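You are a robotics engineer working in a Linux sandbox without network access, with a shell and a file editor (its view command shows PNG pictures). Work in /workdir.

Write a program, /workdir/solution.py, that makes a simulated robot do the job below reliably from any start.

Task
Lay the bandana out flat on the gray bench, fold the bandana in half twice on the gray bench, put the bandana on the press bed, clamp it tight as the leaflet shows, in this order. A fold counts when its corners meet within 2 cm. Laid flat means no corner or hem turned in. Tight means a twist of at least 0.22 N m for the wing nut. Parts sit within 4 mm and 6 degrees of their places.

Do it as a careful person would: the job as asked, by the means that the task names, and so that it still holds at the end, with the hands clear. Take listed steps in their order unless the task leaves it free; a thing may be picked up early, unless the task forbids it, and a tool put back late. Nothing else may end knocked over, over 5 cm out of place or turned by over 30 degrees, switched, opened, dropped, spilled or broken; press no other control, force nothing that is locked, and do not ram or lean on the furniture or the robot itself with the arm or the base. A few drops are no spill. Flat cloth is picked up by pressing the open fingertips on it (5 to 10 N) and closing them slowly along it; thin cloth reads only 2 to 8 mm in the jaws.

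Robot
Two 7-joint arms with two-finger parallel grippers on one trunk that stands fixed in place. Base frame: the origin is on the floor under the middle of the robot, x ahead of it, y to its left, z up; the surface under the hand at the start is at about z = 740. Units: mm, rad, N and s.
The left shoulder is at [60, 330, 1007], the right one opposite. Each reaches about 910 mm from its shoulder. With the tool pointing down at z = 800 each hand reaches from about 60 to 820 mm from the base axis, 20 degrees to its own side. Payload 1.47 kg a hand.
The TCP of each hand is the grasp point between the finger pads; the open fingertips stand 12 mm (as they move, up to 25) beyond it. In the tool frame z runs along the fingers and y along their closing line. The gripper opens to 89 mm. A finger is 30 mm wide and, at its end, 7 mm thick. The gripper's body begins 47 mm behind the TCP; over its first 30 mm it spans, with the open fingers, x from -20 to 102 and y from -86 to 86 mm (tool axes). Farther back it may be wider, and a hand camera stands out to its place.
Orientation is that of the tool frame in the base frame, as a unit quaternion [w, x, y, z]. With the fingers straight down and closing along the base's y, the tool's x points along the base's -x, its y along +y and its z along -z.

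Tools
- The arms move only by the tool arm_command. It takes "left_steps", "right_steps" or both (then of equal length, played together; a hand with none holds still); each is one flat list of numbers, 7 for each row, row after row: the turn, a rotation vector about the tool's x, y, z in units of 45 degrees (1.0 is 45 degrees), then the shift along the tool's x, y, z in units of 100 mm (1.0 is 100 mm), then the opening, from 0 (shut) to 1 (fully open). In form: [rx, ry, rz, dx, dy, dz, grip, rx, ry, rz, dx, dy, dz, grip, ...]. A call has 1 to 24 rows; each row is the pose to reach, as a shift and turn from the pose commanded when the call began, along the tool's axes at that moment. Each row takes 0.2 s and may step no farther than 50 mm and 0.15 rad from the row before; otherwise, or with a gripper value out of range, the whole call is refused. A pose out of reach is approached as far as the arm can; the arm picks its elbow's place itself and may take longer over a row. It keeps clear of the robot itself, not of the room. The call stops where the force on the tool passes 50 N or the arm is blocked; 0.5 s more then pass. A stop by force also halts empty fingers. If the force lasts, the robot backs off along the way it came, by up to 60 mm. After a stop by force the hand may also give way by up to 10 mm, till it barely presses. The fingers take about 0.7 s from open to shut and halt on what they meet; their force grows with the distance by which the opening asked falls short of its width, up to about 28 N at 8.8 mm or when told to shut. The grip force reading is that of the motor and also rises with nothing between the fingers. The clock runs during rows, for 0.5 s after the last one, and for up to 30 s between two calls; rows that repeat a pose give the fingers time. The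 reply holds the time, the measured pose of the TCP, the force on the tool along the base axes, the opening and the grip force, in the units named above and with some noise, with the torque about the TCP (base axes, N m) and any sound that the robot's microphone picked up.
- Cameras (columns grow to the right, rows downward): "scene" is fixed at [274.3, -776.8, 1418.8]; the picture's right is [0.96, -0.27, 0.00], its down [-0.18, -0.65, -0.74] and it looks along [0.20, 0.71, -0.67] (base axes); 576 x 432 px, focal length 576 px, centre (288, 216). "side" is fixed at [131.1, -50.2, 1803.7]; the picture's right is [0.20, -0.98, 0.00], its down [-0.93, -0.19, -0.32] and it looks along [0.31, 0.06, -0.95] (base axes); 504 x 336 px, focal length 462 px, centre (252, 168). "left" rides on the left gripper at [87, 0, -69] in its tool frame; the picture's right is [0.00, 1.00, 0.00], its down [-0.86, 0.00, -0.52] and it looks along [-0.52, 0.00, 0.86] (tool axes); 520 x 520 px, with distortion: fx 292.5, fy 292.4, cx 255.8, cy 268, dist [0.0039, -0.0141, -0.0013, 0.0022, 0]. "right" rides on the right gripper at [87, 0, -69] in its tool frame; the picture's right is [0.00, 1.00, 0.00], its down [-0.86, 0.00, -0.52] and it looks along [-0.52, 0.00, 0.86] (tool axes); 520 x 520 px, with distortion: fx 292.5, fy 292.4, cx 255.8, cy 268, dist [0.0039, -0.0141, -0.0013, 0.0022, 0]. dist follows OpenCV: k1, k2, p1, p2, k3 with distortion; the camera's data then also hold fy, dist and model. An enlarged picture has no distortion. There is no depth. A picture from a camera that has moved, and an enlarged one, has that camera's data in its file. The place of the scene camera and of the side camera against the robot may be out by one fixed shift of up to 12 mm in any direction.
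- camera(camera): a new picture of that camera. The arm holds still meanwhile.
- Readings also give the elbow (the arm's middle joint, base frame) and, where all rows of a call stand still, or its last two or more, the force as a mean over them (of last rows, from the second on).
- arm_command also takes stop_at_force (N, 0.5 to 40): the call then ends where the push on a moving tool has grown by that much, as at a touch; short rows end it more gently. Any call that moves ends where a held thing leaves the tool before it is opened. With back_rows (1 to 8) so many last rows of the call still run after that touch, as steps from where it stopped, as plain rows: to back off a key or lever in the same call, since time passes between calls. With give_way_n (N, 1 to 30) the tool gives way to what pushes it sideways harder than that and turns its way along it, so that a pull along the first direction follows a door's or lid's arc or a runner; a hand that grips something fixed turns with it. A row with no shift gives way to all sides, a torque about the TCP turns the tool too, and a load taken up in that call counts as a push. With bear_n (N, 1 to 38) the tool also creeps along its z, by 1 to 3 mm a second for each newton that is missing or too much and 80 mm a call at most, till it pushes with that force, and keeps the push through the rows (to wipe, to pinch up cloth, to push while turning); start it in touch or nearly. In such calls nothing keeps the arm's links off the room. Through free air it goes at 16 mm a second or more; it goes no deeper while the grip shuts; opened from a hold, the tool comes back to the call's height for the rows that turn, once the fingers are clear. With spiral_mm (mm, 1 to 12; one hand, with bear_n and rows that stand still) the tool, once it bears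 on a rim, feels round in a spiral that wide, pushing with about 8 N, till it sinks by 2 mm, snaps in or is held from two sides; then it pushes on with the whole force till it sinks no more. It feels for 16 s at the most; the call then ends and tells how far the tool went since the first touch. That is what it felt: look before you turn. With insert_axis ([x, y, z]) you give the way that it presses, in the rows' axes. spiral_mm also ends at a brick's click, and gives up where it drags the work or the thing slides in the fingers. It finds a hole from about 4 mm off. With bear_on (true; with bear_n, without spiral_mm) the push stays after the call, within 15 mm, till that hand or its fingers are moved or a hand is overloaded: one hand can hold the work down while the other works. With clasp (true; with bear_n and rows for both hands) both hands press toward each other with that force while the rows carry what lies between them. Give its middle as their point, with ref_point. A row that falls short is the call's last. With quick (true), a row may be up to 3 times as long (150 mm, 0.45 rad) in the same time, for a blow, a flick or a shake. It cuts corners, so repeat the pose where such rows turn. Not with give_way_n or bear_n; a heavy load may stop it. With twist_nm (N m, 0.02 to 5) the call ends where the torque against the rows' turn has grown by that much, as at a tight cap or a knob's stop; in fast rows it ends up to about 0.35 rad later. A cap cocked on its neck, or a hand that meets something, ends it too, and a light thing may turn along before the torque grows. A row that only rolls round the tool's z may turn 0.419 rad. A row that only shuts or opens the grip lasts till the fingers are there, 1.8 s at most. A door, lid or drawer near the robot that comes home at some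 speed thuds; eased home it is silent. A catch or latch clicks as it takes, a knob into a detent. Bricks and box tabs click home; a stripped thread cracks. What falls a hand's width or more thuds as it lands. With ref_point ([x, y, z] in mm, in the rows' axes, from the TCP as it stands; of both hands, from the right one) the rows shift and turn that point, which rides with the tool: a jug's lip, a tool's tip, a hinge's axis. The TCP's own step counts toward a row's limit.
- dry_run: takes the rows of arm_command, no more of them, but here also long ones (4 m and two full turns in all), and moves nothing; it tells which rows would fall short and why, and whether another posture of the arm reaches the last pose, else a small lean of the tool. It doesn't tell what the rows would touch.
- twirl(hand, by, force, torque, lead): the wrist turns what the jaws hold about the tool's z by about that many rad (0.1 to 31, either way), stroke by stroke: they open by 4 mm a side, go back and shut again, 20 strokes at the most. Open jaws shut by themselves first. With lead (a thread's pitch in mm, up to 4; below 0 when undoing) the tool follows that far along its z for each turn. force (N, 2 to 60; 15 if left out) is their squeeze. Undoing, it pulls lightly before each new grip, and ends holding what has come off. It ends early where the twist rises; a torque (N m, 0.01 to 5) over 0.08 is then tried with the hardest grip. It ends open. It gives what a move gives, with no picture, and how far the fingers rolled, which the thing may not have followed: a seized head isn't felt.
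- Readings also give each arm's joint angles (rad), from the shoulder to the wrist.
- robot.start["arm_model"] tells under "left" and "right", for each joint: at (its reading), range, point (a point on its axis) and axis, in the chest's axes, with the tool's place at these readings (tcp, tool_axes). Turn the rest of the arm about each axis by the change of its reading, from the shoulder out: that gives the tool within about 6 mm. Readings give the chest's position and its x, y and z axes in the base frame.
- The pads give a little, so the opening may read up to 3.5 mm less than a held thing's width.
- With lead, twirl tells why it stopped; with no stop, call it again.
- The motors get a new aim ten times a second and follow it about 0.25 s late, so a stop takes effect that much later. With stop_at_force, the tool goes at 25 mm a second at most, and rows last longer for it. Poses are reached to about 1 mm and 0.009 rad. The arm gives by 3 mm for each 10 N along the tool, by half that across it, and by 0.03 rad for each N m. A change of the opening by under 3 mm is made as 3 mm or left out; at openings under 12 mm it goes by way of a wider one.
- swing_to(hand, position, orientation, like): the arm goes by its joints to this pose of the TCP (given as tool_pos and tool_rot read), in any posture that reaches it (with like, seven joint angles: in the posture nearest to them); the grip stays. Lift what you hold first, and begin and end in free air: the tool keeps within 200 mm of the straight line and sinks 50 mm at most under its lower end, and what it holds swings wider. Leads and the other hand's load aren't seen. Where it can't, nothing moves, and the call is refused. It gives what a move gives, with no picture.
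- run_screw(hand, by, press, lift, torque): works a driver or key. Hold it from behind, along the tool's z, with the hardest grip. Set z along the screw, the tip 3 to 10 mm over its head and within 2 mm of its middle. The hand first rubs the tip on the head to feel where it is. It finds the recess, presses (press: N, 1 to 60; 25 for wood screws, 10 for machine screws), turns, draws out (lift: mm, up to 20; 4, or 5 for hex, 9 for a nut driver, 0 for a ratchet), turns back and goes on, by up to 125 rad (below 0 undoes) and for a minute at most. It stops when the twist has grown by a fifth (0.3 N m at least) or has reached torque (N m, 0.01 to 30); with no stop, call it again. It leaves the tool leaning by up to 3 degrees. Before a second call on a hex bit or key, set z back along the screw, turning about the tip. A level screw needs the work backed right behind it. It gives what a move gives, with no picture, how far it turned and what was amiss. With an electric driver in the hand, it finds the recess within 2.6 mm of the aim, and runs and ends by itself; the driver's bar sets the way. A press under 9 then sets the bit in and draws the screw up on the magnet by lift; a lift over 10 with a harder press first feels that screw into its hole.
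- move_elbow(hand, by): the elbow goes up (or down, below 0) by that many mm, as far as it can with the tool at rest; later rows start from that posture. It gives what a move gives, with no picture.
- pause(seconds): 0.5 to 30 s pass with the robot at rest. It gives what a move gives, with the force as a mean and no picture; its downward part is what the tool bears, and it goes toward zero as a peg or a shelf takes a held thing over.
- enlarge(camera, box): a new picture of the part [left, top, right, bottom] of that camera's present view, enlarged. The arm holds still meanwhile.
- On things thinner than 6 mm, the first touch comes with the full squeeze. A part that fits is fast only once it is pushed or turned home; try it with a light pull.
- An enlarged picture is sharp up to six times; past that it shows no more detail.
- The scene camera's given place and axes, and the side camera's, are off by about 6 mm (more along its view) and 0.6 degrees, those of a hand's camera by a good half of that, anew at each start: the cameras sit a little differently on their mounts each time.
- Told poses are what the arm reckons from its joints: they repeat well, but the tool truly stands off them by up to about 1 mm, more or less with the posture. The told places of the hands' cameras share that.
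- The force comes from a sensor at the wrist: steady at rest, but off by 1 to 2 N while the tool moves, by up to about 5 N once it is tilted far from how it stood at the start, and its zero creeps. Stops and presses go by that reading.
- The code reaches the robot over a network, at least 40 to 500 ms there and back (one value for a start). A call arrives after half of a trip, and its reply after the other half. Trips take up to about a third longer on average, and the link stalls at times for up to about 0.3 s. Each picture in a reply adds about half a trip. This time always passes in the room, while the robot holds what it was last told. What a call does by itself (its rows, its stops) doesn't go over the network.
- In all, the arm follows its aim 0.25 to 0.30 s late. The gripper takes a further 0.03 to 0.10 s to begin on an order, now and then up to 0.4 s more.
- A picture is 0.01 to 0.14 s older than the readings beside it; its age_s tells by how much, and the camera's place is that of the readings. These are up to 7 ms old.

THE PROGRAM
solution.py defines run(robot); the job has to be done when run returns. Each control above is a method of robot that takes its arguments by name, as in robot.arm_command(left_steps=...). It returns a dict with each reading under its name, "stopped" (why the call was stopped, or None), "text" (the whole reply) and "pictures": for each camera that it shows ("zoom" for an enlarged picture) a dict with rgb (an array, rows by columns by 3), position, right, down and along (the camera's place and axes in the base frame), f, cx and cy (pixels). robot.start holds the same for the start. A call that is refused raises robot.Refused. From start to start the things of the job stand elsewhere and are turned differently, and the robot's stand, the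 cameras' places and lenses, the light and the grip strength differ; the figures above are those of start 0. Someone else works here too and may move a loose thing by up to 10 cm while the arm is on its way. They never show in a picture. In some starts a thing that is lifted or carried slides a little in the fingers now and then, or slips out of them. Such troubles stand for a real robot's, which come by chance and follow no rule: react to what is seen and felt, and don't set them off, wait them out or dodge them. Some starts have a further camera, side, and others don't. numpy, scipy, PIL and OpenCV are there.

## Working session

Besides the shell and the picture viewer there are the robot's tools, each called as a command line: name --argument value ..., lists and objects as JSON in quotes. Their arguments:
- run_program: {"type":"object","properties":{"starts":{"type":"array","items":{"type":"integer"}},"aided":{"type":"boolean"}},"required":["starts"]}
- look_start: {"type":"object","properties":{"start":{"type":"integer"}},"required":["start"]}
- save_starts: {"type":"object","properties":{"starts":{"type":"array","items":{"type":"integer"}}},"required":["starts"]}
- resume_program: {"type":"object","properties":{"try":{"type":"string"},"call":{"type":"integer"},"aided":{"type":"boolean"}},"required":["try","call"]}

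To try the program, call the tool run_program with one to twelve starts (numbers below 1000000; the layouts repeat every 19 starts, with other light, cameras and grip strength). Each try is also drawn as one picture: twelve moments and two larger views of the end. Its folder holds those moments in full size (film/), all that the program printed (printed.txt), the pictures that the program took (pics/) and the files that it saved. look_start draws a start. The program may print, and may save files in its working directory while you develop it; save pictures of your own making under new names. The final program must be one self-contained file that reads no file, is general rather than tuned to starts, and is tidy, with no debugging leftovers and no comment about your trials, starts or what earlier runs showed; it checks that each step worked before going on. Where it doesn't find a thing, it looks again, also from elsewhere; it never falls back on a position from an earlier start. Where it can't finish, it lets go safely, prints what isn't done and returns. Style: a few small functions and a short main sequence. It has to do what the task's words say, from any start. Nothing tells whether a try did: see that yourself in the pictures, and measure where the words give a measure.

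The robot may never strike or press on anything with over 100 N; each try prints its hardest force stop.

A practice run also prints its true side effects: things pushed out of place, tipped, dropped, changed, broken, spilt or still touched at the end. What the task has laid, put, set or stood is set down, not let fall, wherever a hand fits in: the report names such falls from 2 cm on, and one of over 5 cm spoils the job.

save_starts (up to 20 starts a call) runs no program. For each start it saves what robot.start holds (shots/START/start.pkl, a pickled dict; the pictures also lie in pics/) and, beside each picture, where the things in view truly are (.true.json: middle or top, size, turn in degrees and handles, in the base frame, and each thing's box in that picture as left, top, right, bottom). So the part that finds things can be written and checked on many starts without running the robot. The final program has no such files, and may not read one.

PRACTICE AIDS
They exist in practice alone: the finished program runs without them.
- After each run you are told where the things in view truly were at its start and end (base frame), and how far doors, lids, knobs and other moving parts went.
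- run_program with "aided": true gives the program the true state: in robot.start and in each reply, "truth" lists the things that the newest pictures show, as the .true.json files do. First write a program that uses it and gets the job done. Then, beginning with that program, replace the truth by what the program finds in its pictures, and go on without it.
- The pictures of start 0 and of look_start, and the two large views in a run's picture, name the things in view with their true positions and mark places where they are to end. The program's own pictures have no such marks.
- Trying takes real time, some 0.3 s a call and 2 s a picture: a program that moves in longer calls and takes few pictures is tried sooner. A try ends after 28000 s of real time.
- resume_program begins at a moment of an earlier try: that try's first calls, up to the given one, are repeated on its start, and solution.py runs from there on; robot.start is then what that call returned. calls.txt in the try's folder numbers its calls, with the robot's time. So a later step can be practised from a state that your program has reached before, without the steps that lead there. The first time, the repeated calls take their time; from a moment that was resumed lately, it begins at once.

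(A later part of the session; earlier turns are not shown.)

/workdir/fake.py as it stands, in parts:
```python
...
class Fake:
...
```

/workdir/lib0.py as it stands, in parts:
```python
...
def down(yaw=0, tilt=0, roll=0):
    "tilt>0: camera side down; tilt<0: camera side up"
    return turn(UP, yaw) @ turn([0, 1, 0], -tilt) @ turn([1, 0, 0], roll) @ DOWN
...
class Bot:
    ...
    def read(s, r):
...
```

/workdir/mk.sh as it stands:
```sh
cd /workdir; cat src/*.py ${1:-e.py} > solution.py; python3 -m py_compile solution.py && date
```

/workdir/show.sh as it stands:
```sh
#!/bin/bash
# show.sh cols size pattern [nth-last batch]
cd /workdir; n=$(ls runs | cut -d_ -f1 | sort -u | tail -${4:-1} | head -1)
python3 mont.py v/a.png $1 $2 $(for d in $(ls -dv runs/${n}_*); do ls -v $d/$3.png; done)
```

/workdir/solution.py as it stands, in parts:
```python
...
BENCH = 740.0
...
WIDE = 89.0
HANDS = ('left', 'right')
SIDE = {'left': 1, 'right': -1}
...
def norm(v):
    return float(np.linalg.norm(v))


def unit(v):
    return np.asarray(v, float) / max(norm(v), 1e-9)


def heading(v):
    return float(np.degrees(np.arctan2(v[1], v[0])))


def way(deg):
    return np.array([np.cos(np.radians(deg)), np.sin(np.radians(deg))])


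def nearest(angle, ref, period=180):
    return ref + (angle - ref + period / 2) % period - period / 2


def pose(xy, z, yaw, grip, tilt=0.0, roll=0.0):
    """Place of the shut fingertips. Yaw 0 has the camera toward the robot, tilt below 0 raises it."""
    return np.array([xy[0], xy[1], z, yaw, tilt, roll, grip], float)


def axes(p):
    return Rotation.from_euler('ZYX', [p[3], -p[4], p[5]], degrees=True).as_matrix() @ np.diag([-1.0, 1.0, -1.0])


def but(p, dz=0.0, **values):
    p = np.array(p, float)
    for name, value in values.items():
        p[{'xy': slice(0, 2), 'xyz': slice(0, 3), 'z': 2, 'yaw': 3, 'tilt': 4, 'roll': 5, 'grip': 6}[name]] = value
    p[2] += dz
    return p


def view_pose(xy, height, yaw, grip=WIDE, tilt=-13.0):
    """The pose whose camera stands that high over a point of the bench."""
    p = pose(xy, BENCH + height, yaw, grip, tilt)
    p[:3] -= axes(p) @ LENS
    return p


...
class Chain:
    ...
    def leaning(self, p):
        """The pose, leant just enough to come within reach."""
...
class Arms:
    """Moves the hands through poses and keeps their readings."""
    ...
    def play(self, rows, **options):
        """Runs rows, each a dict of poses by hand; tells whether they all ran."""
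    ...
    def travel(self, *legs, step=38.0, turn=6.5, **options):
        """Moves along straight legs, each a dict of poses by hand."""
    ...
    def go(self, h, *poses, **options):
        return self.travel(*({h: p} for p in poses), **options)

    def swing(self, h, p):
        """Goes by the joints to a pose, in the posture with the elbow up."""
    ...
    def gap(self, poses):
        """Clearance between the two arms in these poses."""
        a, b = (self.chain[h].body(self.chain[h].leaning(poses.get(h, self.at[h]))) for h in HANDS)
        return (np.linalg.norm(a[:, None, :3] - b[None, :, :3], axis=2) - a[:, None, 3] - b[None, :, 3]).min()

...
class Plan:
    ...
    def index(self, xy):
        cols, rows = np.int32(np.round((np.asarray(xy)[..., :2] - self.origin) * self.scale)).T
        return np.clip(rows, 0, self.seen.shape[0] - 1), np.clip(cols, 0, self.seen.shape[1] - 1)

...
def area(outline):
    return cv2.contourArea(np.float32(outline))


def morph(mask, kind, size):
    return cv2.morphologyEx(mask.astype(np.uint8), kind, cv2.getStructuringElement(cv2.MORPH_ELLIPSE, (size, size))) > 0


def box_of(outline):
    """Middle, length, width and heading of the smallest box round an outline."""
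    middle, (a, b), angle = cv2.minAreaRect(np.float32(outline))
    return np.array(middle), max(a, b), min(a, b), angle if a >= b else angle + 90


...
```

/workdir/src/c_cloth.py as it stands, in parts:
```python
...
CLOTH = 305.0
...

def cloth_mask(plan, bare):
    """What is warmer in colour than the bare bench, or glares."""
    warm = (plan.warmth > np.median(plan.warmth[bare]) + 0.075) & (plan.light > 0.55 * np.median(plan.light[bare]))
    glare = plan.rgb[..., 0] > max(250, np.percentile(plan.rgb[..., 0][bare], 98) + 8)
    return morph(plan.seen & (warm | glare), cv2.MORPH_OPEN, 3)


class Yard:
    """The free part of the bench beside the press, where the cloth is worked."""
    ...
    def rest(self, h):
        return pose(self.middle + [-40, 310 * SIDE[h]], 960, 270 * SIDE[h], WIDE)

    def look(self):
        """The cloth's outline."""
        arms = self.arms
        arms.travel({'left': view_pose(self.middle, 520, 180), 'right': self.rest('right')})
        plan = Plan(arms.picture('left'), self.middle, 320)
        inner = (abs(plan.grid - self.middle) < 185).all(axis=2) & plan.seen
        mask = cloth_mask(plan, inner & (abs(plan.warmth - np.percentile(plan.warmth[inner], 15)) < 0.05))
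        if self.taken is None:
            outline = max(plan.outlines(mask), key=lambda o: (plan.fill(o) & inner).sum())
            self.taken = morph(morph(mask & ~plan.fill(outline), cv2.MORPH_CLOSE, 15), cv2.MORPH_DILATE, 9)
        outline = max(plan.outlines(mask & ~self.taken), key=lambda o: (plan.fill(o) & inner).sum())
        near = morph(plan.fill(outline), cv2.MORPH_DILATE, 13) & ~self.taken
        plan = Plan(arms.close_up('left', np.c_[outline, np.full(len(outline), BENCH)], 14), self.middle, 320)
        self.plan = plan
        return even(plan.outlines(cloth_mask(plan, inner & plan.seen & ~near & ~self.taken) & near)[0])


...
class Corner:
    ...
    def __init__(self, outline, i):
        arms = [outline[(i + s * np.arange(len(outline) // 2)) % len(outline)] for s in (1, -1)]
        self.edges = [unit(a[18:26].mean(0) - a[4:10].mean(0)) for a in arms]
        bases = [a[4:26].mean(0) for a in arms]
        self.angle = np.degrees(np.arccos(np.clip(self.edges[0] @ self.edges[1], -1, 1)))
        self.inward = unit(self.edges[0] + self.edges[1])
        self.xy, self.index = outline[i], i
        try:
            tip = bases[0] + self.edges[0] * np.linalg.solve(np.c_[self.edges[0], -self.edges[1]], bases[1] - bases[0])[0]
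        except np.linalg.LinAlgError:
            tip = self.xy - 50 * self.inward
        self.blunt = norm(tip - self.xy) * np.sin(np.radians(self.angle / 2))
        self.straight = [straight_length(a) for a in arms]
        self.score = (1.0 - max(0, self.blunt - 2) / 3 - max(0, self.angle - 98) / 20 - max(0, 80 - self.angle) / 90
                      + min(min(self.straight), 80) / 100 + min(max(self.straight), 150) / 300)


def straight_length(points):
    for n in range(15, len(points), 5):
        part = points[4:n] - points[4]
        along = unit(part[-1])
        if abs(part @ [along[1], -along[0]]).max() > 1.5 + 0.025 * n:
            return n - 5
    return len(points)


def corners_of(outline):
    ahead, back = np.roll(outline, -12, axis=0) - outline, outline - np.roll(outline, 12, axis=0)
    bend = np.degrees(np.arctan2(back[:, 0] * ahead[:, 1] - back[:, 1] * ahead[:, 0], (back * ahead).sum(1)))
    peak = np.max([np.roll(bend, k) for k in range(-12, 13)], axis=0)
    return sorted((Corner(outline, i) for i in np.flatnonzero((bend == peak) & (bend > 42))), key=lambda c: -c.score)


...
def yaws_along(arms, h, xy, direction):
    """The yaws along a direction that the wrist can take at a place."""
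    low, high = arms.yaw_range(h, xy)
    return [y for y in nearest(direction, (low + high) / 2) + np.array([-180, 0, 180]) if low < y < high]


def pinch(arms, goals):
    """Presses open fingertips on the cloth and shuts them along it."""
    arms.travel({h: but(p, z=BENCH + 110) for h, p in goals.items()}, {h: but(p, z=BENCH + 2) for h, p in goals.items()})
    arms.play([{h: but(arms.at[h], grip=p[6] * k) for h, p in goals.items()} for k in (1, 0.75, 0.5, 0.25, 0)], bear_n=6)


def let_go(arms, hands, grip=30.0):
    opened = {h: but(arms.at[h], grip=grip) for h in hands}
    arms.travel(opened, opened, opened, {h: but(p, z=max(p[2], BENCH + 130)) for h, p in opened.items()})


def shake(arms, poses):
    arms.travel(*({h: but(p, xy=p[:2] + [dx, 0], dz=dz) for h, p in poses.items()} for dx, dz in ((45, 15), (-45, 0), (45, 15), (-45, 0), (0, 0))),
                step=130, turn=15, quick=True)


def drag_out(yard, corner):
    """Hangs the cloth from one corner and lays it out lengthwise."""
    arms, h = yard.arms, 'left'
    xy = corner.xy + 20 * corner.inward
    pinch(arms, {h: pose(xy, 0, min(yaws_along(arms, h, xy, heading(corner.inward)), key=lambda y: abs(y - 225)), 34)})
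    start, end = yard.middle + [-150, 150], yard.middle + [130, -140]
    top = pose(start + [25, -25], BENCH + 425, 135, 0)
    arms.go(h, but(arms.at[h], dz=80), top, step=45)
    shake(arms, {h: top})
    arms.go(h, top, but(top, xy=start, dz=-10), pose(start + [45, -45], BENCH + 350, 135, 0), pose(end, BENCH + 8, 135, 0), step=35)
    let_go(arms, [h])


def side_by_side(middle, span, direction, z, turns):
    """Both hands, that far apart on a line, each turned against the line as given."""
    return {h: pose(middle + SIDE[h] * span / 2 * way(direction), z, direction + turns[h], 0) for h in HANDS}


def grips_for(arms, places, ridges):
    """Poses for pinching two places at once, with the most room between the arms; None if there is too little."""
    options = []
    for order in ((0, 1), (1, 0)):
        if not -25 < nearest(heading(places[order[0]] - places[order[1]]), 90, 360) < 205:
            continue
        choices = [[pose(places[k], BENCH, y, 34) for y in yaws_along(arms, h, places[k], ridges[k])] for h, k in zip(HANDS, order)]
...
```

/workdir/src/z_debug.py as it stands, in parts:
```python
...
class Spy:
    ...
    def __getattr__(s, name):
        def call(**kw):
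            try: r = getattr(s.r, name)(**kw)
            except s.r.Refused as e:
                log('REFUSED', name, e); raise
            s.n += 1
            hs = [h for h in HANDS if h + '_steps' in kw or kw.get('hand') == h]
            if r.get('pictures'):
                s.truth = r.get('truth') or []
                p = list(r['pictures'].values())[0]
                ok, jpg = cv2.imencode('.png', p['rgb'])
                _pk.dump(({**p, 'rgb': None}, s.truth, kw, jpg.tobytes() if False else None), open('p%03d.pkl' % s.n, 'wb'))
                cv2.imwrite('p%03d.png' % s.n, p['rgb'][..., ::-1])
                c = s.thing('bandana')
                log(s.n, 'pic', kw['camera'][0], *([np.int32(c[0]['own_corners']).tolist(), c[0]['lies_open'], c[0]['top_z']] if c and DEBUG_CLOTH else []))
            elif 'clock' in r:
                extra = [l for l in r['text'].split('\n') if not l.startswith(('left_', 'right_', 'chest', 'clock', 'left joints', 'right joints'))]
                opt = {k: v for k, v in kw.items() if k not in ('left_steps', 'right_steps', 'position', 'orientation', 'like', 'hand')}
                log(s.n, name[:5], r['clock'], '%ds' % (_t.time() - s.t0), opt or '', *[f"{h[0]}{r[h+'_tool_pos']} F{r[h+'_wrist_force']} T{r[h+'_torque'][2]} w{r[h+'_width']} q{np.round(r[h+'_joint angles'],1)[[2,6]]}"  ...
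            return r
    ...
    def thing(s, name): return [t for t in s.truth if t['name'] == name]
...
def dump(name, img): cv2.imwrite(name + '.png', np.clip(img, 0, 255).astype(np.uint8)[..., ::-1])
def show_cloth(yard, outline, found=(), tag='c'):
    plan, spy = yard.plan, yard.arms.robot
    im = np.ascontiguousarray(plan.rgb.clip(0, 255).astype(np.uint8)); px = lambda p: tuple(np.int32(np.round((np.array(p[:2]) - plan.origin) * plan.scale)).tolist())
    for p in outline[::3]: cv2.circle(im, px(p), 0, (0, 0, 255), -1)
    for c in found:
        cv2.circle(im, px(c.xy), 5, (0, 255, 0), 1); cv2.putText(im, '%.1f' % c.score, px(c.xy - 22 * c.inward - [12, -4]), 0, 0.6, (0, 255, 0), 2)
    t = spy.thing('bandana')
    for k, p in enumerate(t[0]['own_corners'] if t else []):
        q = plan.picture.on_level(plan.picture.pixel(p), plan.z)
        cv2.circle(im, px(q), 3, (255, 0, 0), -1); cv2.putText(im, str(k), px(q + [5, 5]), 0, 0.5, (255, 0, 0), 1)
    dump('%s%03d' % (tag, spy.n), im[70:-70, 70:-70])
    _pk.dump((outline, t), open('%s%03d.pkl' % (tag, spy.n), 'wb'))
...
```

```bash
cd /workdir && python3 - <<'EOF'
s=open('src/c_cloth.py').read()
# segmentation
s=s.replace('''def cloth_mask(plan, bare):
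    """What is warmer in colour than the bare bench, or glares."""
    warm = (plan.warmth > np.median(plan.warmth[bare]) + 0.075) & (plan.light > 0.55 * np.median(plan.light[bare]))
    glare = plan.rgb[..., 0] > max(250, np.percentile(plan.rgb[..., 0][bare], 98) + 8)
    return morph(plan.seen & (warm | glare), cv2.MORPH_OPEN, 3)
''','''def cloth_mask(plan, region):
    """What is warmer in colour than the bare bench in a region, or glares."""
    region = region & plan.seen & (plan.rgb[..., 0] < 240)
    bare = region & (abs(plan.warmth - np.percentile(plan.warmth[region], 20)) < 0.05)
    warm = (plan.warmth > np.median(plan.warmth[bare]) + 0.075) & (plan.light > 0.55 * np.median(plan.light[bare]))
    return morph(plan.seen & (warm | (plan.rgb[..., 0] > 248)), cv2.MORPH_OPEN, 3)
''')
s=s.replace("mask = cloth_mask(plan, inner & (abs(plan.warmth - np.percentile(plan.warmth[inner], 15)) < 0.05))","mask = cloth_mask(plan, inner)")
s=s.replace("inner & plan.seen & ~near & ~self.taken","inner & ~near & ~self.taken")
s=s.replace('''        self.score = (1.0 - max(0, self.blunt - 2) / 3 - max(0, self.angle - 98) / 20 - max(0, 80 - self.angle) / 90
                      + min(min(self.straight), 80) / 100 + min(max(self.straight), 150) / 300)
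''','''        square = fade(abs(self.angle - 90), 7, 25) * fade(self.blunt, 2, 6) * (1 - 0.7 * fade(min(self.straight), 25, 80))
        self.score = max(square, 0.5 * fade(self.angle, 65, 100))
''')
s=s.replace('''def straight_length(points):''','''def fade(value, full, none):
    return float(np.clip((none - value) / (none - full), 0, 1))


def straight_length(points):''')
i=s.index('def pinch(')
s=s[:i]+'''def pinch(arms, goals):
    """Presses open fingertips on the cloth and shuts them along it; returns the hands that hold it."""
    arms.travel({h: but(p, z=BENCH + 110) for h, p in goals.items()}, {h: but(p, z=BENCH + 18) for h, p in goals.items()})
    arms.travel({h: but(p, z=BENCH + 1) for h, p in goals.items()}, stop_at_force=8)
    arms.play([{h: but(arms.at[h], grip=p[6] * k) for h, p in goals.items()} for k in np.linspace(1, 0, 8)], bear_n=6)
    return holding(arms, goals)


def holding(arms, hands):
    return [h for h in hands if arms.width[h] > 0.4]


def let_go(arms, hands, grip=30.0):
    opened = {h: but(arms.at[h], grip=grip) for h in hands}
    arms.travel(opened, opened, opened, {h: but(p, z=max(p[2], BENCH + 130)) for h, p in opened.items()})


def shake(arms, poses):
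    arms.travel(*({h: but(p, xy=p[:2] + [dx, 0], dz=dz) for h, p in poses.items()} for dx, dz in ((45, 15), (-45, 0), (45, 15), (-45, 0), (0, 0))),
                step=130, turn=15, quick=True)


def trail(yard, h):
    """Hangs the cloth from the hand that holds it and lays it out lengthwise."""
    arms, mirror, yaw = yard.arms, np.array([1, SIDE[h]]), 135 * SIDE[h]
    start, end = yard.middle + mirror * [-140, 140], yard.middle + mirror * [135, -125]
    top = pose(start + mirror * [25, -25], BENCH + 425, yaw, 0)
    arms.go(h, but(arms.at[h], dz=60), top, step=45)
    shake(arms, {h: top})
    arms.go(h, top, but(top, xy=start, dz=-10), pose(start + mirror * [45, -45], BENCH + 350, yaw, 0), pose(end, BENCH + 8, yaw, 0), step=35)
    let_go(arms, [h])


def drag_out(yard, outline, corners):
    arms = yard.arms
    for c in sorted(corners, key=lambda c: -norm(c.xy - outline.mean(0)) - 20 * c.score):
        xy = c.xy + 24 * c.inward
        grips = [pose(xy, BENCH, y, 40) for y in yaws_along(arms, 'left', xy, heading(c.inward))]
        for grip in sorted(grips, key=lambda p: abs(p[3] - 200)):
            if yard.has_room('left', grip):
                return trail(yard, 'left') if pinch(arms, {'left': grip}) else let_go(arms, ['left'])


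def side_by_side(middle, span, direction, z, yaws):
    return {h: pose(middle + SIDE[h] * span / 2 * way(direction), z, yaws[h], 0) for h in HANDS}


def grips_for(yard, places, ridges, opening=36):
    """Poses for pinching two places at once, with the most room between the arms; None if there is too little."""
    arms, options = yard.arms, []
    for order in ((0, 1), (1, 0)):
        if not -25 < nearest(heading(places[order[0]] - places[order[1]]), 90, 360) < 205:
            continue
        choices = [[pose(places[k], BENCH, y, opening) for y in yaws_along(arms, h, places[k], ridges[k])] for h, k in zip(HANDS, order)]
        for left, right in ((a, b) for a in choices[0] for b in choices[1]):
            if yard.has_room('left', left) and yard.has_room('right', right):
                grips = {'left': left, 'right': right}
                outward = (way(right[3]) - way(left[3])) @ unit(left[:2] - right[:2])
                options.append((min(arms.gap(grips), 60) + 10 * outward, arms.gap(grips), grips))
    options = [o for o in options if o[1] > 20]
    return max(options, key=lambda o: o[0])[2] if options else None


def spread(yard, grips, centre):
    """Pinches two places, pulls the cloth taut between them and lays it down."""
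    arms = yard.arms
    if len(pinch(arms, grips)) < 2:
        return let_go(arms, HANDS)
    line = grips['left'][:2] - grips['right'][:2]
    middle, span, direction = (grips['left'][:2] + grips['right'][:2]) / 2, norm(line), nearest(heading(line), 90, 360)
    ahead = np.array([1 if (middle - centre) @ way(direction - 90) > -15 else -1, 0])
    yaws = {h: min((90 * SIDE[h], 270 * SIDE[h]), key=lambda y: abs(y - 90 - grips[h][3] + direction)) for h in HANDS}
    hang, high = yard.middle - 60 * ahead, BENCH + 345
    legs = [side_by_side(middle + (hang - middle) * k, span - 10, direction + (90 - direction) * k, BENCH + 60 + (high - BENCH - 60) * k,
                         {h: grips[h][3] + (yaws[h] - grips[h][3]) * k for h in HANDS}) for k in (0, 0.33, 0.67, 1)]
    log('gaps', [round(arms.gap(l)) for l in legs], yaws, ahead)
    arms.travel(*legs)
    arms.travel(side_by_side(hang, 430, 90, high, yaws), stop_at_force=1.5)
    span = norm(arms.at['left'][:2] - arms.at['right'][:2]) - 4
    log('span', span)
    shake(arms, side_by_side(hang, span - 8, 90, high, yaws))
    held = holding(arms, HANDS)
    if len(held) < 2:
        arms.travel({h: yard.rest(h) for h in HANDS if h not in held})
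        return held and trail(yard, held[0])
    skew = np.degrees(np.arccos(min(1, 335 / span)))
    end = 138 - span / 2 * np.sin(np.radians(skew))
    arms.travel(*(side_by_side(yard.middle + x * ahead, span, 90 - skew * k, BENCH + z, yaws) for x, z, k in (
        (-175, end + 185, 0), (-175, end + 175, 0), (-110, end + 110, 0.2), (end - 25, 12, 1), (end, 4, 1))), step=30)
    let_go(arms, HANDS)


def is_flat(outline):
    _, length, width, _ = box_of(outline)
    log('box %.0f %.0f area %.3f' % (length, width, area(outline) / CLOTH ** 2))
    return area(outline) > 0.96 * CLOTH ** 2


def pairs_of(outline, corners, held):
    """Pairs of corners to lift the cloth by, each with how much the edge between them looks like a hem; the best first."""
    found = []
    for a, b in ((a, b) for a in corners for b in corners if norm(a.xy - b.xy) > 215):
        length, along = norm(b.xy - a.xy), unit(b.xy - a.xy)
        edge = outline[np.arange(a.index, a.index + (b.index - a.index) % len(outline)) % len(outline)]
        hem = fade(np.percentile(abs((edge - a.xy) @ [along[1], -along[0]]), 85), 3, 35) * fade(abs(length - CLOTH + 8), 15, 70)
        again = all(min(norm(c.xy - xy) for xy in held) < 50 for c in (a, b))
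        score = hem * (0.6 + a.score + b.score) + 0.3 * fade(abs(length - 320), 30, 140) * (0.5 + a.score + b.score) + 0.1 * abs(along[1])
        found.append((score * (0.4 if again else 1), hem, a, b))
    return sorted(found, key=lambda f: -f[0])


def pair_grips(yard, hem, a, b):
    along = unit(b.xy - a.xy)
    inside = np.array([-along[1], along[0]])
    places, ridges = [], []
    for c, s in ((a, 1), (b, -1)):
        square = hem > 0.3 and c.angle > 70
        places.append(c.xy + (17 * s * along + 25 * inside if square else 24 * c.inward))
        ridges.append(heading(along if square or c.angle > 100 else c.inward))
    return grips_for(yard, places, ridges)


def lay_flat(yard):
    arms, areas = yard.arms, []
    for attempt in range(5):
        held = [arms.at[h][:2] for h in HANDS]
        outline = yard.look()
        corners = corners_of(outline)
        if is_flat(outline):
            show_cloth(yard, outline, corners)
            return outline
        areas.append(area(outline) / CLOTH ** 2)
        stuck = len(areas) > 3 and max(areas[-2:]) < min(max(areas[:-2]) + 0.02, 0.75)
        pairs = pairs_of(outline, corners, held) if areas[-1] > 0.27 and not stuck else []
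        log('pairs', [(round(float(s), 2), round(h, 2), a.xy.round().tolist(), b.xy.round().tolist()) for s, h, a, b in pairs[:3]])
        grips = next(filter(None, (pair_grips(yard, *pair[1:]) for pair in pairs)), None)
        show_cloth(yard, outline, corners, grips)
        if grips:
            spread(yard, grips, outline.mean(0))
        else:
            areas = []
            drag_out(yard, outline, corners)
    outline = yard.look(); show_cloth(yard, outline, corners_of(outline)); is_flat(outline)
'''
s=s.replace('''    def look(self):''','''    def has_room(self, h, p):
        """Whether the hand reaches a pose upright and keeps off the press's studs."""
        studs = (np.array([[x, 0, 0] for x in (-140, 140)]) + np.r_[self.press - p[:2], 0]) @ axes(p)
        return abs(self.arms.chain[h].leaning(p)[4:6]).max() < 7 and not ((abs(studs[:, 0] - 42) < 82) & (abs(studs[:, 1]) < 85)).any()

    def look(self):''')
open('src/c_cloth.py','w').write(s)
d=open('src/z_debug.py').read()
d=d.replace("found=(), tag='c'):","found=(), grips=None, tag='c'):")
d=d.replace("    t = spy.thing('bandana')\n","    for h, p in (grips or {}).items(): cv2.line(im, px(p[:2] - 15 * way(p[3])), px(p[:2] + 15 * way(p[3])), (255, 0, 255), 3); cv2.putText(im, h[0], px(p[:2] - 40 * way(p[3])), 0, 0.7, (255, 0, 255), 2)\n    t = spy.thing('bandana')\n")
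d=d.replace("    dump('%s%03d' % (tag, spy.n), im[70:-70, 70:-70])","    cv2.putText(im, '%.2f' % (area(outline) / CLOTH ** 2), (480, 560), 0, 1, (255, 255, 0), 2); dump('%s%03d' % (tag, spy.n), im[70:-70, 70:-70])")
open('src/z_debug.py','w').write(d)
EOF
cat mont.py; ./mk.sh
cat > off1.py <<'EOF'
# offline: replay outlines through the pair choice and motion code
import sys, glob, pickle, re, os
exec(open('solution.py').read())
from fake import Fake
def log(*a): print(*a)
for f in sorted(glob.glob('runs/008_start[0345]/c*.pkl')):
    i=int(re.search(r'start(\d+)',f)[1]); outline,t=pickle.load(open(f,'rb'))
    press=np.array(eval(re.search(r'press \[(.*?)\]',open(os.path.dirname(f)+'/log.txt').read())[1].replace(' -',',-')))
    arms=Arms(Fake(i))
    for h in HANDS: arms.swing(h, pose((420, 300 * SIDE[h]), 1050, 180 * SIDE[h], WIDE))
    yard=Yard(arms,press); arms.travel({'left': view_pose(yard.middle, 520, 180), 'right': yard.rest('right')})
    cs=corners_of(outline); pairs=pairs_of(outline,cs,[np.zeros(2)])
    tc=np.array(t[0]['own_corners'])[:,:2]
    idc=lambda c:(lambda d:int(d.argmin()) if d.min()<25 else '-')(np.linalg.norm(tc-c.xy,axis=1))
    gs=[pair_grips(yard,*p[1:]) for p in pairs[:3]]
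    print(f[5:],[(round(float(s),2),round(h,2),idc(a),idc(b),bool(g)) for (s,h,a,b),g in zip(pairs[:3],gs)])
    g=next(filter(None,gs),None)
    holding=lambda arms,hands:list(hands)
    if g: spread(yard,g,outline.mean(0))
    else: drag_out(yard,outline,cs)
EOF
python3 off1.py | grep -v ^span
```

```text
import sys,glob,cv2,numpy as np,os
# usage: mont.py out cols size files...
out,cols,size=sys.argv[1],int(sys.argv[2]),int(sys.argv[3])
ims=[]
for f in sys.argv[4:]:
    im=cv2.imread(f)
    if im is None: continue
    k=size/max(im.shape[:2]); im=cv2.resize(im,None,fx=k,fy=k,interpolation=cv2.INTER_AREA if k<1 else cv2.INTER_CUBIC)
    cv2.putText(im,os.path.basename(f)[:-4],(4,16),0,0.5,(0,255,0),1,cv2.LINE_AA); ims.append(im)
H=max(i.shape[0] for i in ims); W=max(i.shape[1] for i in ims)
rows=(len(ims)+cols-1)//cols
c=np.zeros((rows*H,cols*W,3),np.uint8)
for k,im in enumerate(ims): c[k//cols*H:k//cols*H+im.shape[0],k%cols*W:k%cols*W+im.shape[1]]=im
cv2.imwrite(out,c)
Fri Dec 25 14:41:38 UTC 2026
008_start0/c007.pkl []
008_start0/c018.pkl [(0.32, 0.08, '-', 0, True), (0.25, 0.0, 0, '-', True), (0.17, 0.0, 0, 2, True)]
gaps [130, 130, 130, 130] {'left': 90, 'right': -270} [-1  0]
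008_start3/c007.pkl []
008_start3/c016.pkl [(0.59, 0.0, 0, '-', True), (0.59, 0.0, '-', 0, True), (0.55, 0.0, '-', '-', True)]
gaps [144, 154, 129, 82] {'left': 90, 'right': -270} [-1  0]
008_start3/c029.pkl [(1.66, 0.58, 0, 1, True), (1.36, 0.65, 1, '-', True), (1.1, 0.5, '-', 0, True)]
gaps [100, 134, 135, 72] {'left': 270, 'right': -90} [-1  0]
008_start3/c038.pkl [(0.67, 0.35, 0, 3, True), (0.29, 0.16, 3, 2, True), (0.29, 0.0, 3, 0, True)]
gaps [103, 103, 103, 103] {'left': 270, 'right': -270} [1 0]
008_start3/c051.pkl [(1.27, 0.92, 1, 0, True), (1.0, 0.65, 1, 0, True), (0.96, 0.61, 2, 1, True)]
gaps [140, 140, 140, 140] {'left': 270, 'right': -270} [-1  0]
008_start3/c060.pkl [(1.08, 0.64, 2, 1, True), (0.38, 0.0, 1, 2, True), (0.36, 0.02, '-', 2, True)]
gaps [88, 87, 87, 87] {'left': 90, 'right': -270} [1 0]
008_start4/c007.pkl []
008_start4/c016.pkl [(0.34, 0.19, '-', '-', True), (0.32, 0.02, '-', '-', True), (0.32, 0.0, '-', '-', True)]
gaps [204, 204, 204, 204] {'left': 270, 'right': -270} [1 0]
008_start5/c007.pkl [(0.36, 0.0, 2, 0, False), (0.36, 0.0, 0, 2, False)]
008_start5/c018.pkl [(0.51, 0.0, 0, '-', True), (0.51, 0.0, '-', 0, True), (0.44, 0.0, '-', '-', True)]
gaps [135, 135, 135, 135] {'left': 270, 'right': -270} [1 0]
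008_start5/c030.pkl [(1.13, 0.47, 1, '-', True), (0.99, 0.62, '-', 1, True), (0.69, 0.36, 1, 3, True)]
gaps [121, 113, 108, 106] {'left': 90, 'right': -270} [-1  0]
008_start5/c039.pkl [(0.5, 0.0, 0, 2, True), (0.5, 0.0, 2, 0, True), (0.38, 0.0, 0, '-', True)]
gaps [161, 161, 161, 161] {'left': 270, 'right': -270} [1 0]
008_start5/c052.pkl [(2.09, 0.54, 1, 2, True), (1.55, 0.49, 0, 1, True), (0.78, 0.0, 2, 1, True)]
gaps [134, 134, 134, 134] {'left': 270, 'right': -270} [-1  0]
008_start5/c061.pkl [(2.05, 0.55, 1, 2, True), (1.52, 0.49, 0, 1, True), (0.76, 0.0, 2, 1, True)]
gaps [134, 134, 134, 134] {'left': 270, 'right': -270} [-1  0]
```

run_program --starts '[0,1,2,4,6,7,9,11]' --aided true

```text
start 0: the program ran to its end; ended at 187 s after 59 calls; force stops 0; side effects: none; picture: runs/009_start0/film.png
truly, at the start (base frame, mm): bandana middle [508.0, 29.0, 767.0], its own corners [[420.0, 99.0, 741.0], [506.0, 31.0, 741.0], [565.0, -64.0, 741.0], [513.0, 75.0, 779.0]], 17% lying open; gray bench top [618.0, -10.0, 740.0], turned -90.0 degrees; press bed top [433.0, -335.0, 756.0], turned -90.0 degrees; diamond resist plate middle [438.0, 283.0, 770.0], turned -85.0 degrees; pressure puck middle [319.0, 211.0, 757.0], turned -85.0 degrees; clamp bar middle [425.0, 417.0, 762.0], turned -85.0 degrees; stop collar middle [347.0, 345.0, 757.0], turned -85.0 degrees; steel washer middle [528.0, 230.0, 757.0], turned -85.0 degrees; stop collar middle [516.0, 360.0, 757.0], turned -85.0 degrees; steel washer middle [587.0, 236.0, 757.0], turned -85.0 degrees; wing nut middle [244.0, 289.0, 748.0], turned 0.0 degrees; wing nut middle [663.0, 260.0, 748.0], turned 60.0 degrees; press parts board middle [434.0, 317.0, 750.0], turned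 -85.0 degrees; shibori press middle [433.0, -335.0, 782.0], turned -90.0 degrees; press leaflet middle [770.0, -76.0, 873.0], turned -75.0 degrees
truly, at the end (base frame, mm): bandana middle [414.0, 7.0, 744.0], its own corners [[278.0, -146.0, 741.0], [576.0, -146.0, 742.0], [527.0, 114.0, 741.0], [314.0, 76.0, 743.0]], 75% lying open; gray bench top [618.0, -10.0, 740.0], turned -90.0 degrees; press bed top [433.0, -335.0, 756.0], turned -90.0 degrees; diamond resist plate middle [438.0, 283.0, 770.0], turned -85.0 degrees; pressure puck middle [319.0, 211.0, 757.0], turned -85.0 degrees; clamp bar middle [425.0, 417.0, 762.0], turned -85.0 degrees; stop collar middle [347.0, 345.0, 757.0], turned -85.0 degrees; steel washer middle [528.0, 230.0, 757.0], turned -85.0 degrees; stop collar middle [516.0, 360.0, 757.0], turned -85.0 degrees; steel washer middle [587.0, 236.0, 757.0], turned -85.0 degrees; wing nut middle [244.0, 289.0, 748.0], turned 0.0 degrees; wing nut middle [663.0, 260.0, 748.0], turned 60.0 degrees; shibori press middle [433.0, -335.0, 782.0], turned -90.0 degrees

start 1: the program ran to its end; ended at 103 s after 39 calls; force stops 0; side effects: none; picture: runs/009_start1/film.png
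truly, at the start (base frame, mm): bandana middle [399.0, 95.0, 760.0], its own corners [[308.0, 144.0, 742.0], [394.0, 98.0, 741.0], [501.0, 36.0, 741.0], [353.0, 109.0, 770.0]], 18% lying open; gray bench top [618.0, 90.0, 740.0], turned -90.0 degrees; press bed top [433.0, -235.0, 756.0], turned -90.0 degrees; diamond resist plate middle [433.0, 380.0, 770.0], turned -90.0 degrees; pressure puck middle [308.0, 320.0, 757.0], turned -90.0 degrees; clamp bar middle [433.0, 515.0, 762.0], turned -90.0 degrees; stop collar middle [348.0, 450.0, 757.0], turned -90.0 degrees; steel washer middle [518.0, 320.0, 757.0], turned -90.0 degrees; stop collar middle [518.0, 450.0, 757.0], turned -90.0 degrees; steel washer middle [578.0, 320.0, 757.0], turned -90.0 degrees; wing nut middle [255.0, 393.0, 756.0], turned 98.0 degrees; wing nut middle [672.0, 339.0, 748.0], turned 33.0 degrees; press parts board middle [433.0, 415.0, 750.0], turned -90.0 degrees; shibori press middle [433.0, -235.0, 782.0], turned -90.0 degrees; press leaflet middle [747.0, 51.0, 873.0], turned -89.0 degrees
truly, at the end (base frame, mm): bandana middle [414.0, 83.0, 742.0], its own corners [[574.0, 253.0, 748.0], [264.0, 217.0, 741.0], [267.0, -81.0, 743.0], [555.0, -60.0, 763.0]], 89% lying open; gray bench top [618.0, 90.0, 740.0], turned -90.0 degrees; press bed top [433.0, -235.0, 756.0], turned -90.0 degrees; diamond resist plate middle [433.0, 380.0, 770.0], turned -90.0 degrees; pressure puck middle [308.0, 320.0, 757.0], turned -90.0 degrees; clamp bar middle [433.0, 515.0, 762.0], turned -90.0 degrees; stop collar middle [348.0, 450.0, 757.0], turned -90.0 degrees; steel washer middle [518.0, 320.0, 757.0], turned -90.0 degrees; stop collar middle [518.0, 450.0, 757.0], turned -90.0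 degrees; steel washer middle [578.0, 320.0, 757.0], turned -90.0 degrees; wing nut middle [255.0, 393.0, 756.0], turned 98.0 degrees; wing nut middle [672.0, 339.0, 748.0], turned 33.0 degrees; shibori press middle [433.0, -235.0, 782.0], turned -90.0 degrees

start 2: the program ran to its end; ended at 189 s after 61 calls; force stops 0; side effects: none; picture: runs/009_start2/film.png
truly, at the start (base frame, mm): bandana middle [485.0, 126.0, 765.0], its own corners [[379.0, 160.0, 747.0], [464.0, 137.0, 741.0], [597.0, 83.0, 741.0], [445.0, 159.0, 781.0]], 17% lying open; gray bench top [668.0, 140.0, 740.0], turned -90.0 degrees; press bed top [483.0, -185.0, 756.0], turned -90.0 degrees; diamond resist plate middle [481.0, 426.0, 770.0], turned -92.0 degrees; pressure puck middle [353.0, 371.0, 757.0], turned -92.0 degrees; clamp bar middle [486.0, 560.0, 762.0], turned -92.0 degrees; stop collar middle [399.0, 499.0, 757.0], turned -92.0 degrees; steel washer middle [563.0, 362.0, 757.0], turned -92.0 degrees; stop collar middle [568.0, 492.0, 757.0], turned -92.0 degrees; steel washer middle [623.0, 360.0, 757.0], turned -92.0 degrees; wing nut middle [291.0, 386.0, 748.0], turned 6.0 degrees; wing nut middle [678.0, 574.0, 748.0], turned 21.0 degrees; press parts board middle [482.0, 461.0, 750.0], turned -92.0 degrees; shibori press middle [483.0, -185.0, 782.0], turned -90.0 degrees; press leaflet middle [794.0, 74.0, 873.0], turned -82.0 degrees
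truly, at the end (base frame, mm): bandana middle [449.0, 75.0, 745.0], its own corners [[625.0, 216.0, 741.0], [307.0, 223.0, 741.0], [309.0, 16.0, 755.0], [585.0, -37.0, 741.0]], 76% lying open; gray bench top [668.0, 140.0, 740.0], turned -90.0 degrees; press bed top [483.0, -185.0, 756.0], turned -90.0 degrees; diamond resist plate middle [481.0, 426.0, 770.0], turned -92.0 degrees; pressure puck middle [353.0, 371.0, 757.0], turned -92.0 degrees; clamp bar middle [486.0, 560.0, 762.0], turned -92.0 degrees; stop collar middle [399.0, 499.0, 757.0], turned -92.0 degrees; steel washer middle [563.0, 362.0, 757.0], turned -92.0 degrees; stop collar middle [568.0, 492.0, 757.0], turned -92.0 degrees; steel washer middle [623.0, 360.0, 757.0], turned -92.0 degrees; wing nut middle [291.0, 386.0, 748.0], turned 6.0 degrees; wing nut middle [678.0, 574.0, 748.0], turned 21.0 degrees; shibori press middle [483.0, -185.0, 782.0], turned -90.0 degrees

start 4: the program ran to its end; ended at 202 s after 66 calls; force stops 0; side effects: none; picture: runs/009_start4/film.png
truly, at the start (base frame, mm): bandana middle [431.0, 85.0, 762.0], its own corners [[334.0, 126.0, 747.0], [402.0, 83.0, 741.0], [537.0, 70.0, 741.0], [411.0, 100.0, 799.0]], 18% lying open; gray bench top [618.0, 90.0, 740.0], turned -90.0 degrees; press bed top [433.0, -235.0, 756.0], turned -90.0 degrees; diamond resist plate middle [416.0, 398.0, 770.0], turned -89.0 degrees; pressure puck middle [293.0, 335.0, 757.0], turned -89.0 degrees; clamp bar middle [359.0, 525.0, 762.0], turned 91.0 degrees; stop collar middle [329.0, 466.0, 757.0], turned -89.0 degrees; steel washer middle [503.0, 340.0, 757.0], turned -89.0 degrees; stop collar middle [499.0, 470.0, 757.0], turned -89.0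 degrees; steel washer middle [563.0, 342.0, 757.0], turned -89.0 degrees; wing nut middle [266.0, 464.0, 758.0], turned -89.0 degrees; wing nut middle [647.0, 272.0, 748.0], turned 115.0 degrees; shibori press middle [433.0, -235.0, 782.0], turned -90.0 degrees; press parts board middle [415.0, 433.0, 750.0], turned -89.0 degrees; press leaflet middle [782.0, -29.0, 873.0], turned -96.0 degrees
truly, at the end (base frame, mm): bandana middle [449.0, -93.0, 760.0], its own corners [[300.0, -44.0, 748.0], [552.0, -28.0, 744.0], [519.0, -55.0, 741.0], [490.0, -65.0, 742.0]], 25% lying open; gray bench top [618.0, 90.0, 740.0], turned -90.0 degrees; press bed top [433.0, -235.0, 756.0], turned -90.0 degrees; diamond resist plate middle [416.0, 398.0, 770.0], turned -89.0 degrees; pressure puck middle [293.0, 335.0, 757.0], turned -89.0 degrees; clamp bar middle [359.0, 525.0, 762.0], turned 91.0 degrees; stop collar middle [329.0, 466.0, 757.0], turned -89.0 degrees; steel washer middle [503.0, 340.0, 757.0], turned -89.0 degrees; stop collar middle [499.0, 470.0, 757.0], turned -89.0 degrees; steel washer middle [563.0, 342.0, 757.0], turned -89.0 degrees; wing nut middle [266.0, 464.0, 758.0], turned -89.0 degrees; wing nut middle [647.0, 272.0, 748.0], turned 115.0 degrees; shibori press middle [433.0, -235.0, 782.0], turned -90.0 degrees

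start 6: the program ran to its end; ended at 174 s after 57 calls; force stops 0; side effects: none; picture: runs/009_start6/film.png
truly, at the start (base frame, mm): bandana middle [450.0, 114.0, 761.0], its own corners [[373.0, 186.0, 741.0], [436.0, 114.0, 741.0], [547.0, 51.0, 741.0], [422.0, 130.0, 776.0]], 18% lying open; gray bench top [618.0, 90.0, 740.0], turned -90.0 degrees; press bed top [433.0, -235.0, 756.0], turned -90.0 degrees; diamond resist plate middle [417.0, 398.0, 770.0], turned -93.0 degrees; pressure puck middle [290.0, 344.0, 757.0], turned -93.0 degrees; clamp bar middle [424.0, 533.0, 762.0], turned -93.0 degrees; stop collar middle [336.0, 472.0, 757.0], turned -93.0 degrees; steel washer middle [499.0, 334.0, 757.0], turned -93.0 degrees; stop collar middle [505.0, 464.0, 757.0], turned -93.0 degrees; steel washer middle [559.0, 332.0, 757.0], turned -93.0 degrees; wing nut middle [241.0, 370.0, 756.0], turned 150.0 degrees; wing nut middle [649.0, 342.0, 748.0], turned -70.0 degrees; press parts board middle [419.0, 433.0, 750.0], turned -93.0 degrees; shibori press middle [433.0, -235.0, 782.0], turned -90.0 degrees
truly, at the end (base frame, mm): bandana middle [425.0, 36.0, 744.0], its own corners [[263.0, 170.0, 742.0], [335.0, -5.0, 751.0], [564.0, -3.0, 748.0], [584.0, 146.0, 743.0]], 65% lying open; gray bench top [618.0, 90.0, 740.0], turned -90.0 degrees; press bed top [433.0, -235.0, 756.0], turned -90.0 degrees; diamond resist plate middle [417.0, 398.0, 770.0], turned -93.0 degrees; pressure puck middle [290.0, 344.0, 757.0], turned -93.0 degrees; clamp bar middle [424.0, 533.0, 762.0], turned -93.0 degrees; stop collar middle [336.0, 472.0, 757.0], turned -93.0 degrees; steel washer middle [499.0, 334.0, 757.0], turned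 -93.0 degrees; stop collar middle [505.0, 464.0, 757.0], turned -93.0 degrees; steel washer middle [559.0, 332.0, 757.0], turned -93.0 degrees; wing nut middle [241.0, 370.0, 756.0], turned 150.0 degrees; wing nut middle [649.0, 342.0, 748.0], turned -70.0 degrees; shibori press middle [433.0, -235.0, 782.0], turned -90.0 degrees

start 7: the program ran to its end; ended at 139 s after 49 calls; force stops 0; side effects: none; picture: runs/009_start7/film.png
truly, at the start (base frame, mm): bandana middle [476.0, 138.0, 766.0], its own corners [[366.0, 164.0, 741.0], [460.0, 122.0, 740.0], [554.0, 82.0, 741.0], [463.0, 181.0, 790.0]], 16% lying open; gray bench top [668.0, 90.0, 740.0], turned -90.0 degrees; press bed top [483.0, -235.0, 756.0], turned -90.0 degrees; diamond resist plate middle [501.0, 410.0, 770.0], turned -87.0 degrees; pressure puck middle [380.0, 344.0, 757.0], turned -87.0 degrees; clamp bar middle [494.0, 545.0, 762.0], turned -87.0 degrees; stop collar middle [412.0, 476.0, 757.0], turned -87.0 degrees; steel washer middle [589.0, 355.0, 757.0], turned -87.0 degrees; stop collar middle [582.0, 485.0, 757.0], turned -87.0 degrees; steel washer middle [649.0, 358.0, 757.0], turned -87.0 degrees; wing nut middle [350.0, 472.0, 758.0], turned -87.0 degrees; wing nut middle [747.0, 480.0, 748.0], turned -149.0 degrees; press parts board middle [499.0, 445.0, 750.0], turned -87.0 degrees; shibori press middle [483.0, -235.0, 782.0], turned -90.0 degrees; press leaflet middle [790.0, 42.0, 873.0], turned -95.0 degrees
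truly, at the end (base frame, mm): bandana middle [457.0, 86.0, 742.0], its own corners [[619.0, -84.0, 741.0], [614.0, 246.0, 741.0], [305.0, 242.0, 741.0], [358.0, -69.0, 741.0]], 88% lying open; gray bench top [668.0, 90.0, 740.0], turned -90.0 degrees; press bed top [483.0, -235.0, 756.0], turned -90.0 degrees; diamond resist plate middle [501.0, 410.0, 770.0], turned -87.0 degrees; pressure puck middle [380.0, 344.0, 757.0], turned -87.0 degrees; clamp bar middle [494.0, 545.0, 762.0], turned -87.0 degrees; stop collar middle [412.0, 476.0, 757.0], turned -87.0 degrees; steel washer middle [589.0, 355.0, 757.0], turned -87.0 degrees; stop collar middle [582.0, 485.0, 757.0], turned -87.0 degrees; steel washer middle [649.0, 358.0, 757.0], turned -87.0 degrees; wing nut middle [350.0, 472.0, 758.0], turned -87.0 degrees; wing nut middle [747.0, 480.0, 748.0], turned -149.0 degrees; shibori press middle [483.0, -235.0, 782.0], turned -90.0 degrees

start 9: the program ran to its end; ended at 85 s after 42 calls; force stops 0; side effects: none; picture: runs/009_start9/film.png
truly, at the start (base frame, mm): bandana middle [384.0, 149.0, 761.0], its own corners [[270.0, 156.0, 751.0], [372.0, 153.0, 741.0], [500.0, 115.0, 741.0], [340.0, 163.0, 778.0]], 18% lying open; gray bench top [618.0, 140.0, 740.0], turned -90.0 degrees; press bed top [433.0, -185.0, 756.0], turned -90.0 degrees; diamond resist plate middle [412.0, 426.0, 770.0], turned -87.0 degrees; pressure puck middle [291.0, 359.0, 757.0], turned -87.0 degrees; clamp bar middle [390.0, 595.0, 756.0], turned 87.0 degrees; stop collar middle [324.0, 491.0, 757.0], turned -87.0 degrees; steel washer middle [500.0, 371.0, 757.0], turned -87.0 degrees; stop collar middle [493.0, 501.0, 757.0], turned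 -87.0 degrees; steel washer middle [560.0, 374.0, 757.0], turned -87.0 degrees; wing nut middle [242.0, 457.0, 756.0], turned 141.0 degrees; wing nut middle [643.0, 405.0, 748.0], turned -73.0 degrees; press parts board middle [410.0, 461.0, 750.0], turned -87.0 degrees; shibori press middle [433.0, -185.0, 782.0], turned -90.0 degrees; press leaflet middle [762.0, 137.0, 873.0], turned -92.0 degrees
truly, at the end (base frame, mm): bandana middle [397.0, 154.0, 758.0], its own corners [[270.0, 151.0, 752.0], [373.0, 155.0, 741.0], [523.0, 143.0, 741.0], [366.0, 154.0, 791.0]], 20% lying open; gray bench top [618.0, 140.0, 740.0], turned -90.0 degrees; press bed top [433.0, -185.0, 756.0], turned -90.0 degrees; diamond resist plate middle [412.0, 426.0, 770.0], turned -87.0 degrees; pressure puck middle [291.0, 359.0, 757.0], turned -87.0 degrees; clamp bar middle [390.0, 595.0, 756.0], turned 87.0 degrees; stop collar middle [324.0, 491.0, 757.0], turned -87.0 degrees; steel washer middle [500.0, 371.0, 757.0], turned -87.0 degrees; stop collar middle [493.0, 501.0, 757.0], turned -87.0 degrees; steel washer middle [560.0, 374.0, 757.0], turned -87.0 degrees; wing nut middle [242.0, 457.0, 756.0], turned 141.0 degrees; wing nut middle [643.0, 405.0, 748.0], turned -73.0 degrees; shibori press middle [433.0, -185.0, 782.0], turned -90.0 degrees

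start 11: the program ran to its end; ended at 111 s after 39 calls; force stops 0; side effects: none; picture: runs/009_start11/film.png
truly, at the start (base frame, mm): bandana middle [550.0, 53.0, 761.0], its own corners [[465.0, 128.0, 747.0], [525.0, 82.0, 741.0], [629.0, -33.0, 741.0], [534.0, 80.0, 779.0]], 18% lying open; gray bench top [718.0, 40.0, 740.0], turned -90.0 degrees; press bed top [533.0, -285.0, 756.0], turned -90.0 degrees; diamond resist plate middle [517.0, 334.0, 770.0], turned -87.0 degrees; pressure puck middle [395.0, 268.0, 757.0], turned -87.0 degrees; clamp bar middle [511.0, 469.0, 762.0], turned -87.0 degrees; stop collar middle [429.0, 400.0, 757.0], turned -87.0 degrees; steel washer middle [605.0, 278.0, 757.0], turned -87.0 degrees; stop collar middle [599.0, 408.0, 757.0], turned -87.0 degrees; steel washer middle [665.0, 280.0, 757.0], turned -87.0 degrees; wing nut middle [366.0, 397.0, 758.0], turned -87.0 degrees; wing nut middle [810.0, 399.0, 748.0], turned -92.0 degrees; press parts board middle [516.0, 369.0, 750.0], turned -87.0 degrees; shibori press middle [533.0, -285.0, 782.0], turned -90.0 degrees
truly, at the end (base frame, mm): bandana middle [520.0, 24.0, 743.0], its own corners [[350.0, -137.0, 751.0], [413.0, 142.0, 741.0], [669.0, 179.0, 741.0], [678.0, -124.0, 741.0]], 86% lying open; gray bench top [718.0, 40.0, 740.0], turned -90.0 degrees; press bed top [533.0, -285.0, 756.0], turned -90.0 degrees; diamond resist plate middle [517.0, 334.0, 770.0], turned -87.0 degrees; pressure puck middle [395.0, 268.0, 757.0], turned -87.0 degrees; clamp bar middle [511.0, 469.0, 762.0], turned -87.0 degrees; stop collar middle [429.0, 400.0, 757.0], turned -87.0 degrees; steel washer middle [605.0, 278.0, 757.0],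 turned -87.0 degrees; stop collar middle [599.0, 408.0, 757.0], turned -87.0 degrees; steel washer middle [665.0, 280.0, 757.0], turned -87.0 degrees; wing nut middle [366.0, 397.0, 758.0], turned -87.0 degrees; wing nut middle [810.0, 399.0, 748.0], turned -92.0 degrees; shibori press middle [533.0, -285.0, 782.0], turned -90.0 degrees
```

```bash
cd /workdir && cat > sum.sh <<'EOF'
#!/bin/bash
# sum.sh regex [nth-last]: one line per start
cd /workdir; n=$(ls runs | cut -d_ -f1 | sort -u | tail -${2:-1} | head -1)
for d in $(ls -dv runs/${n}_*); do echo "${d#runs/}: $(grep -E "$1" $d/log.txt | cut -c1-${W:-60} | tr '\n' ';')"; done
EOF
chmod +x sum.sh; W=24 ./sum.sh "^(span|box|Trace|REFU|<run)"; ./show.sh 7 285 'c???'
```

```text
009_start0: box 188 142 area 0.199;box 339 143 area 0.324;span 328.3587065625346;box 328 266 area 0.599;span 301.84153189660276;box 324 315 area 0.869;box 324 305 area 0.870;span 230.85225604956324;box 308 291 area 0.883;
009_start1: box 189 136 area 0.206;box 384 131 area 0.346;span 348.27105917774736;box 346 304 area 0.872;span 303.8720367100283;box 346 315 area 1.084;
009_start2: box 192 136 area 0.196;box 364 161 area 0.355;span 299.24194302344506;box 340 326 area 0.948;span 256.7331890827084;box 293 291 area 0.817;span 201.3301825214877;box 327 299 area 0.915;box 318 295 area 0.907;
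009_start4: box 208 143 area 0.204;box 393 168 area 0.442;span 426.2664801415488;box 353 147 area 0.410;span 339.34123737616096;box 324 302 area 0.704;span 323.63939087628086;box 329 328 area 0.937;span 304.6887597303923;box 281 176 area 0.318;
009_start6: box 188 145 area 0.213;box 355 154 area 0.431;box 354 154 area 0.426;span 425.22326247486393;box 461 159 area 0.433;span 167.6151675962124;box 341 244 area 0.778;box 339 252 area 0.809;
009_start7: box 189 127 area 0.170;box 315 126 area 0.353;span 323.40655503477626;box 323 280 area 0.640;box 331 280 area 0.647;span 304.1759511813257;box 331 312 area 1.024;
009_start9: box 203 145 area 0.210;box 205 153 area 0.220;box 210 154 area 0.224;box 215 153 area 0.227;box 217 154 area 0.229;box 226 148 area 0.231;
009_start11: box 201 146 area 0.203;box 409 163 area 0.382;span 275.6934577350606;box 347 302 area 0.665;span 237.25137040250266;box 331 320 area 1.037;
```

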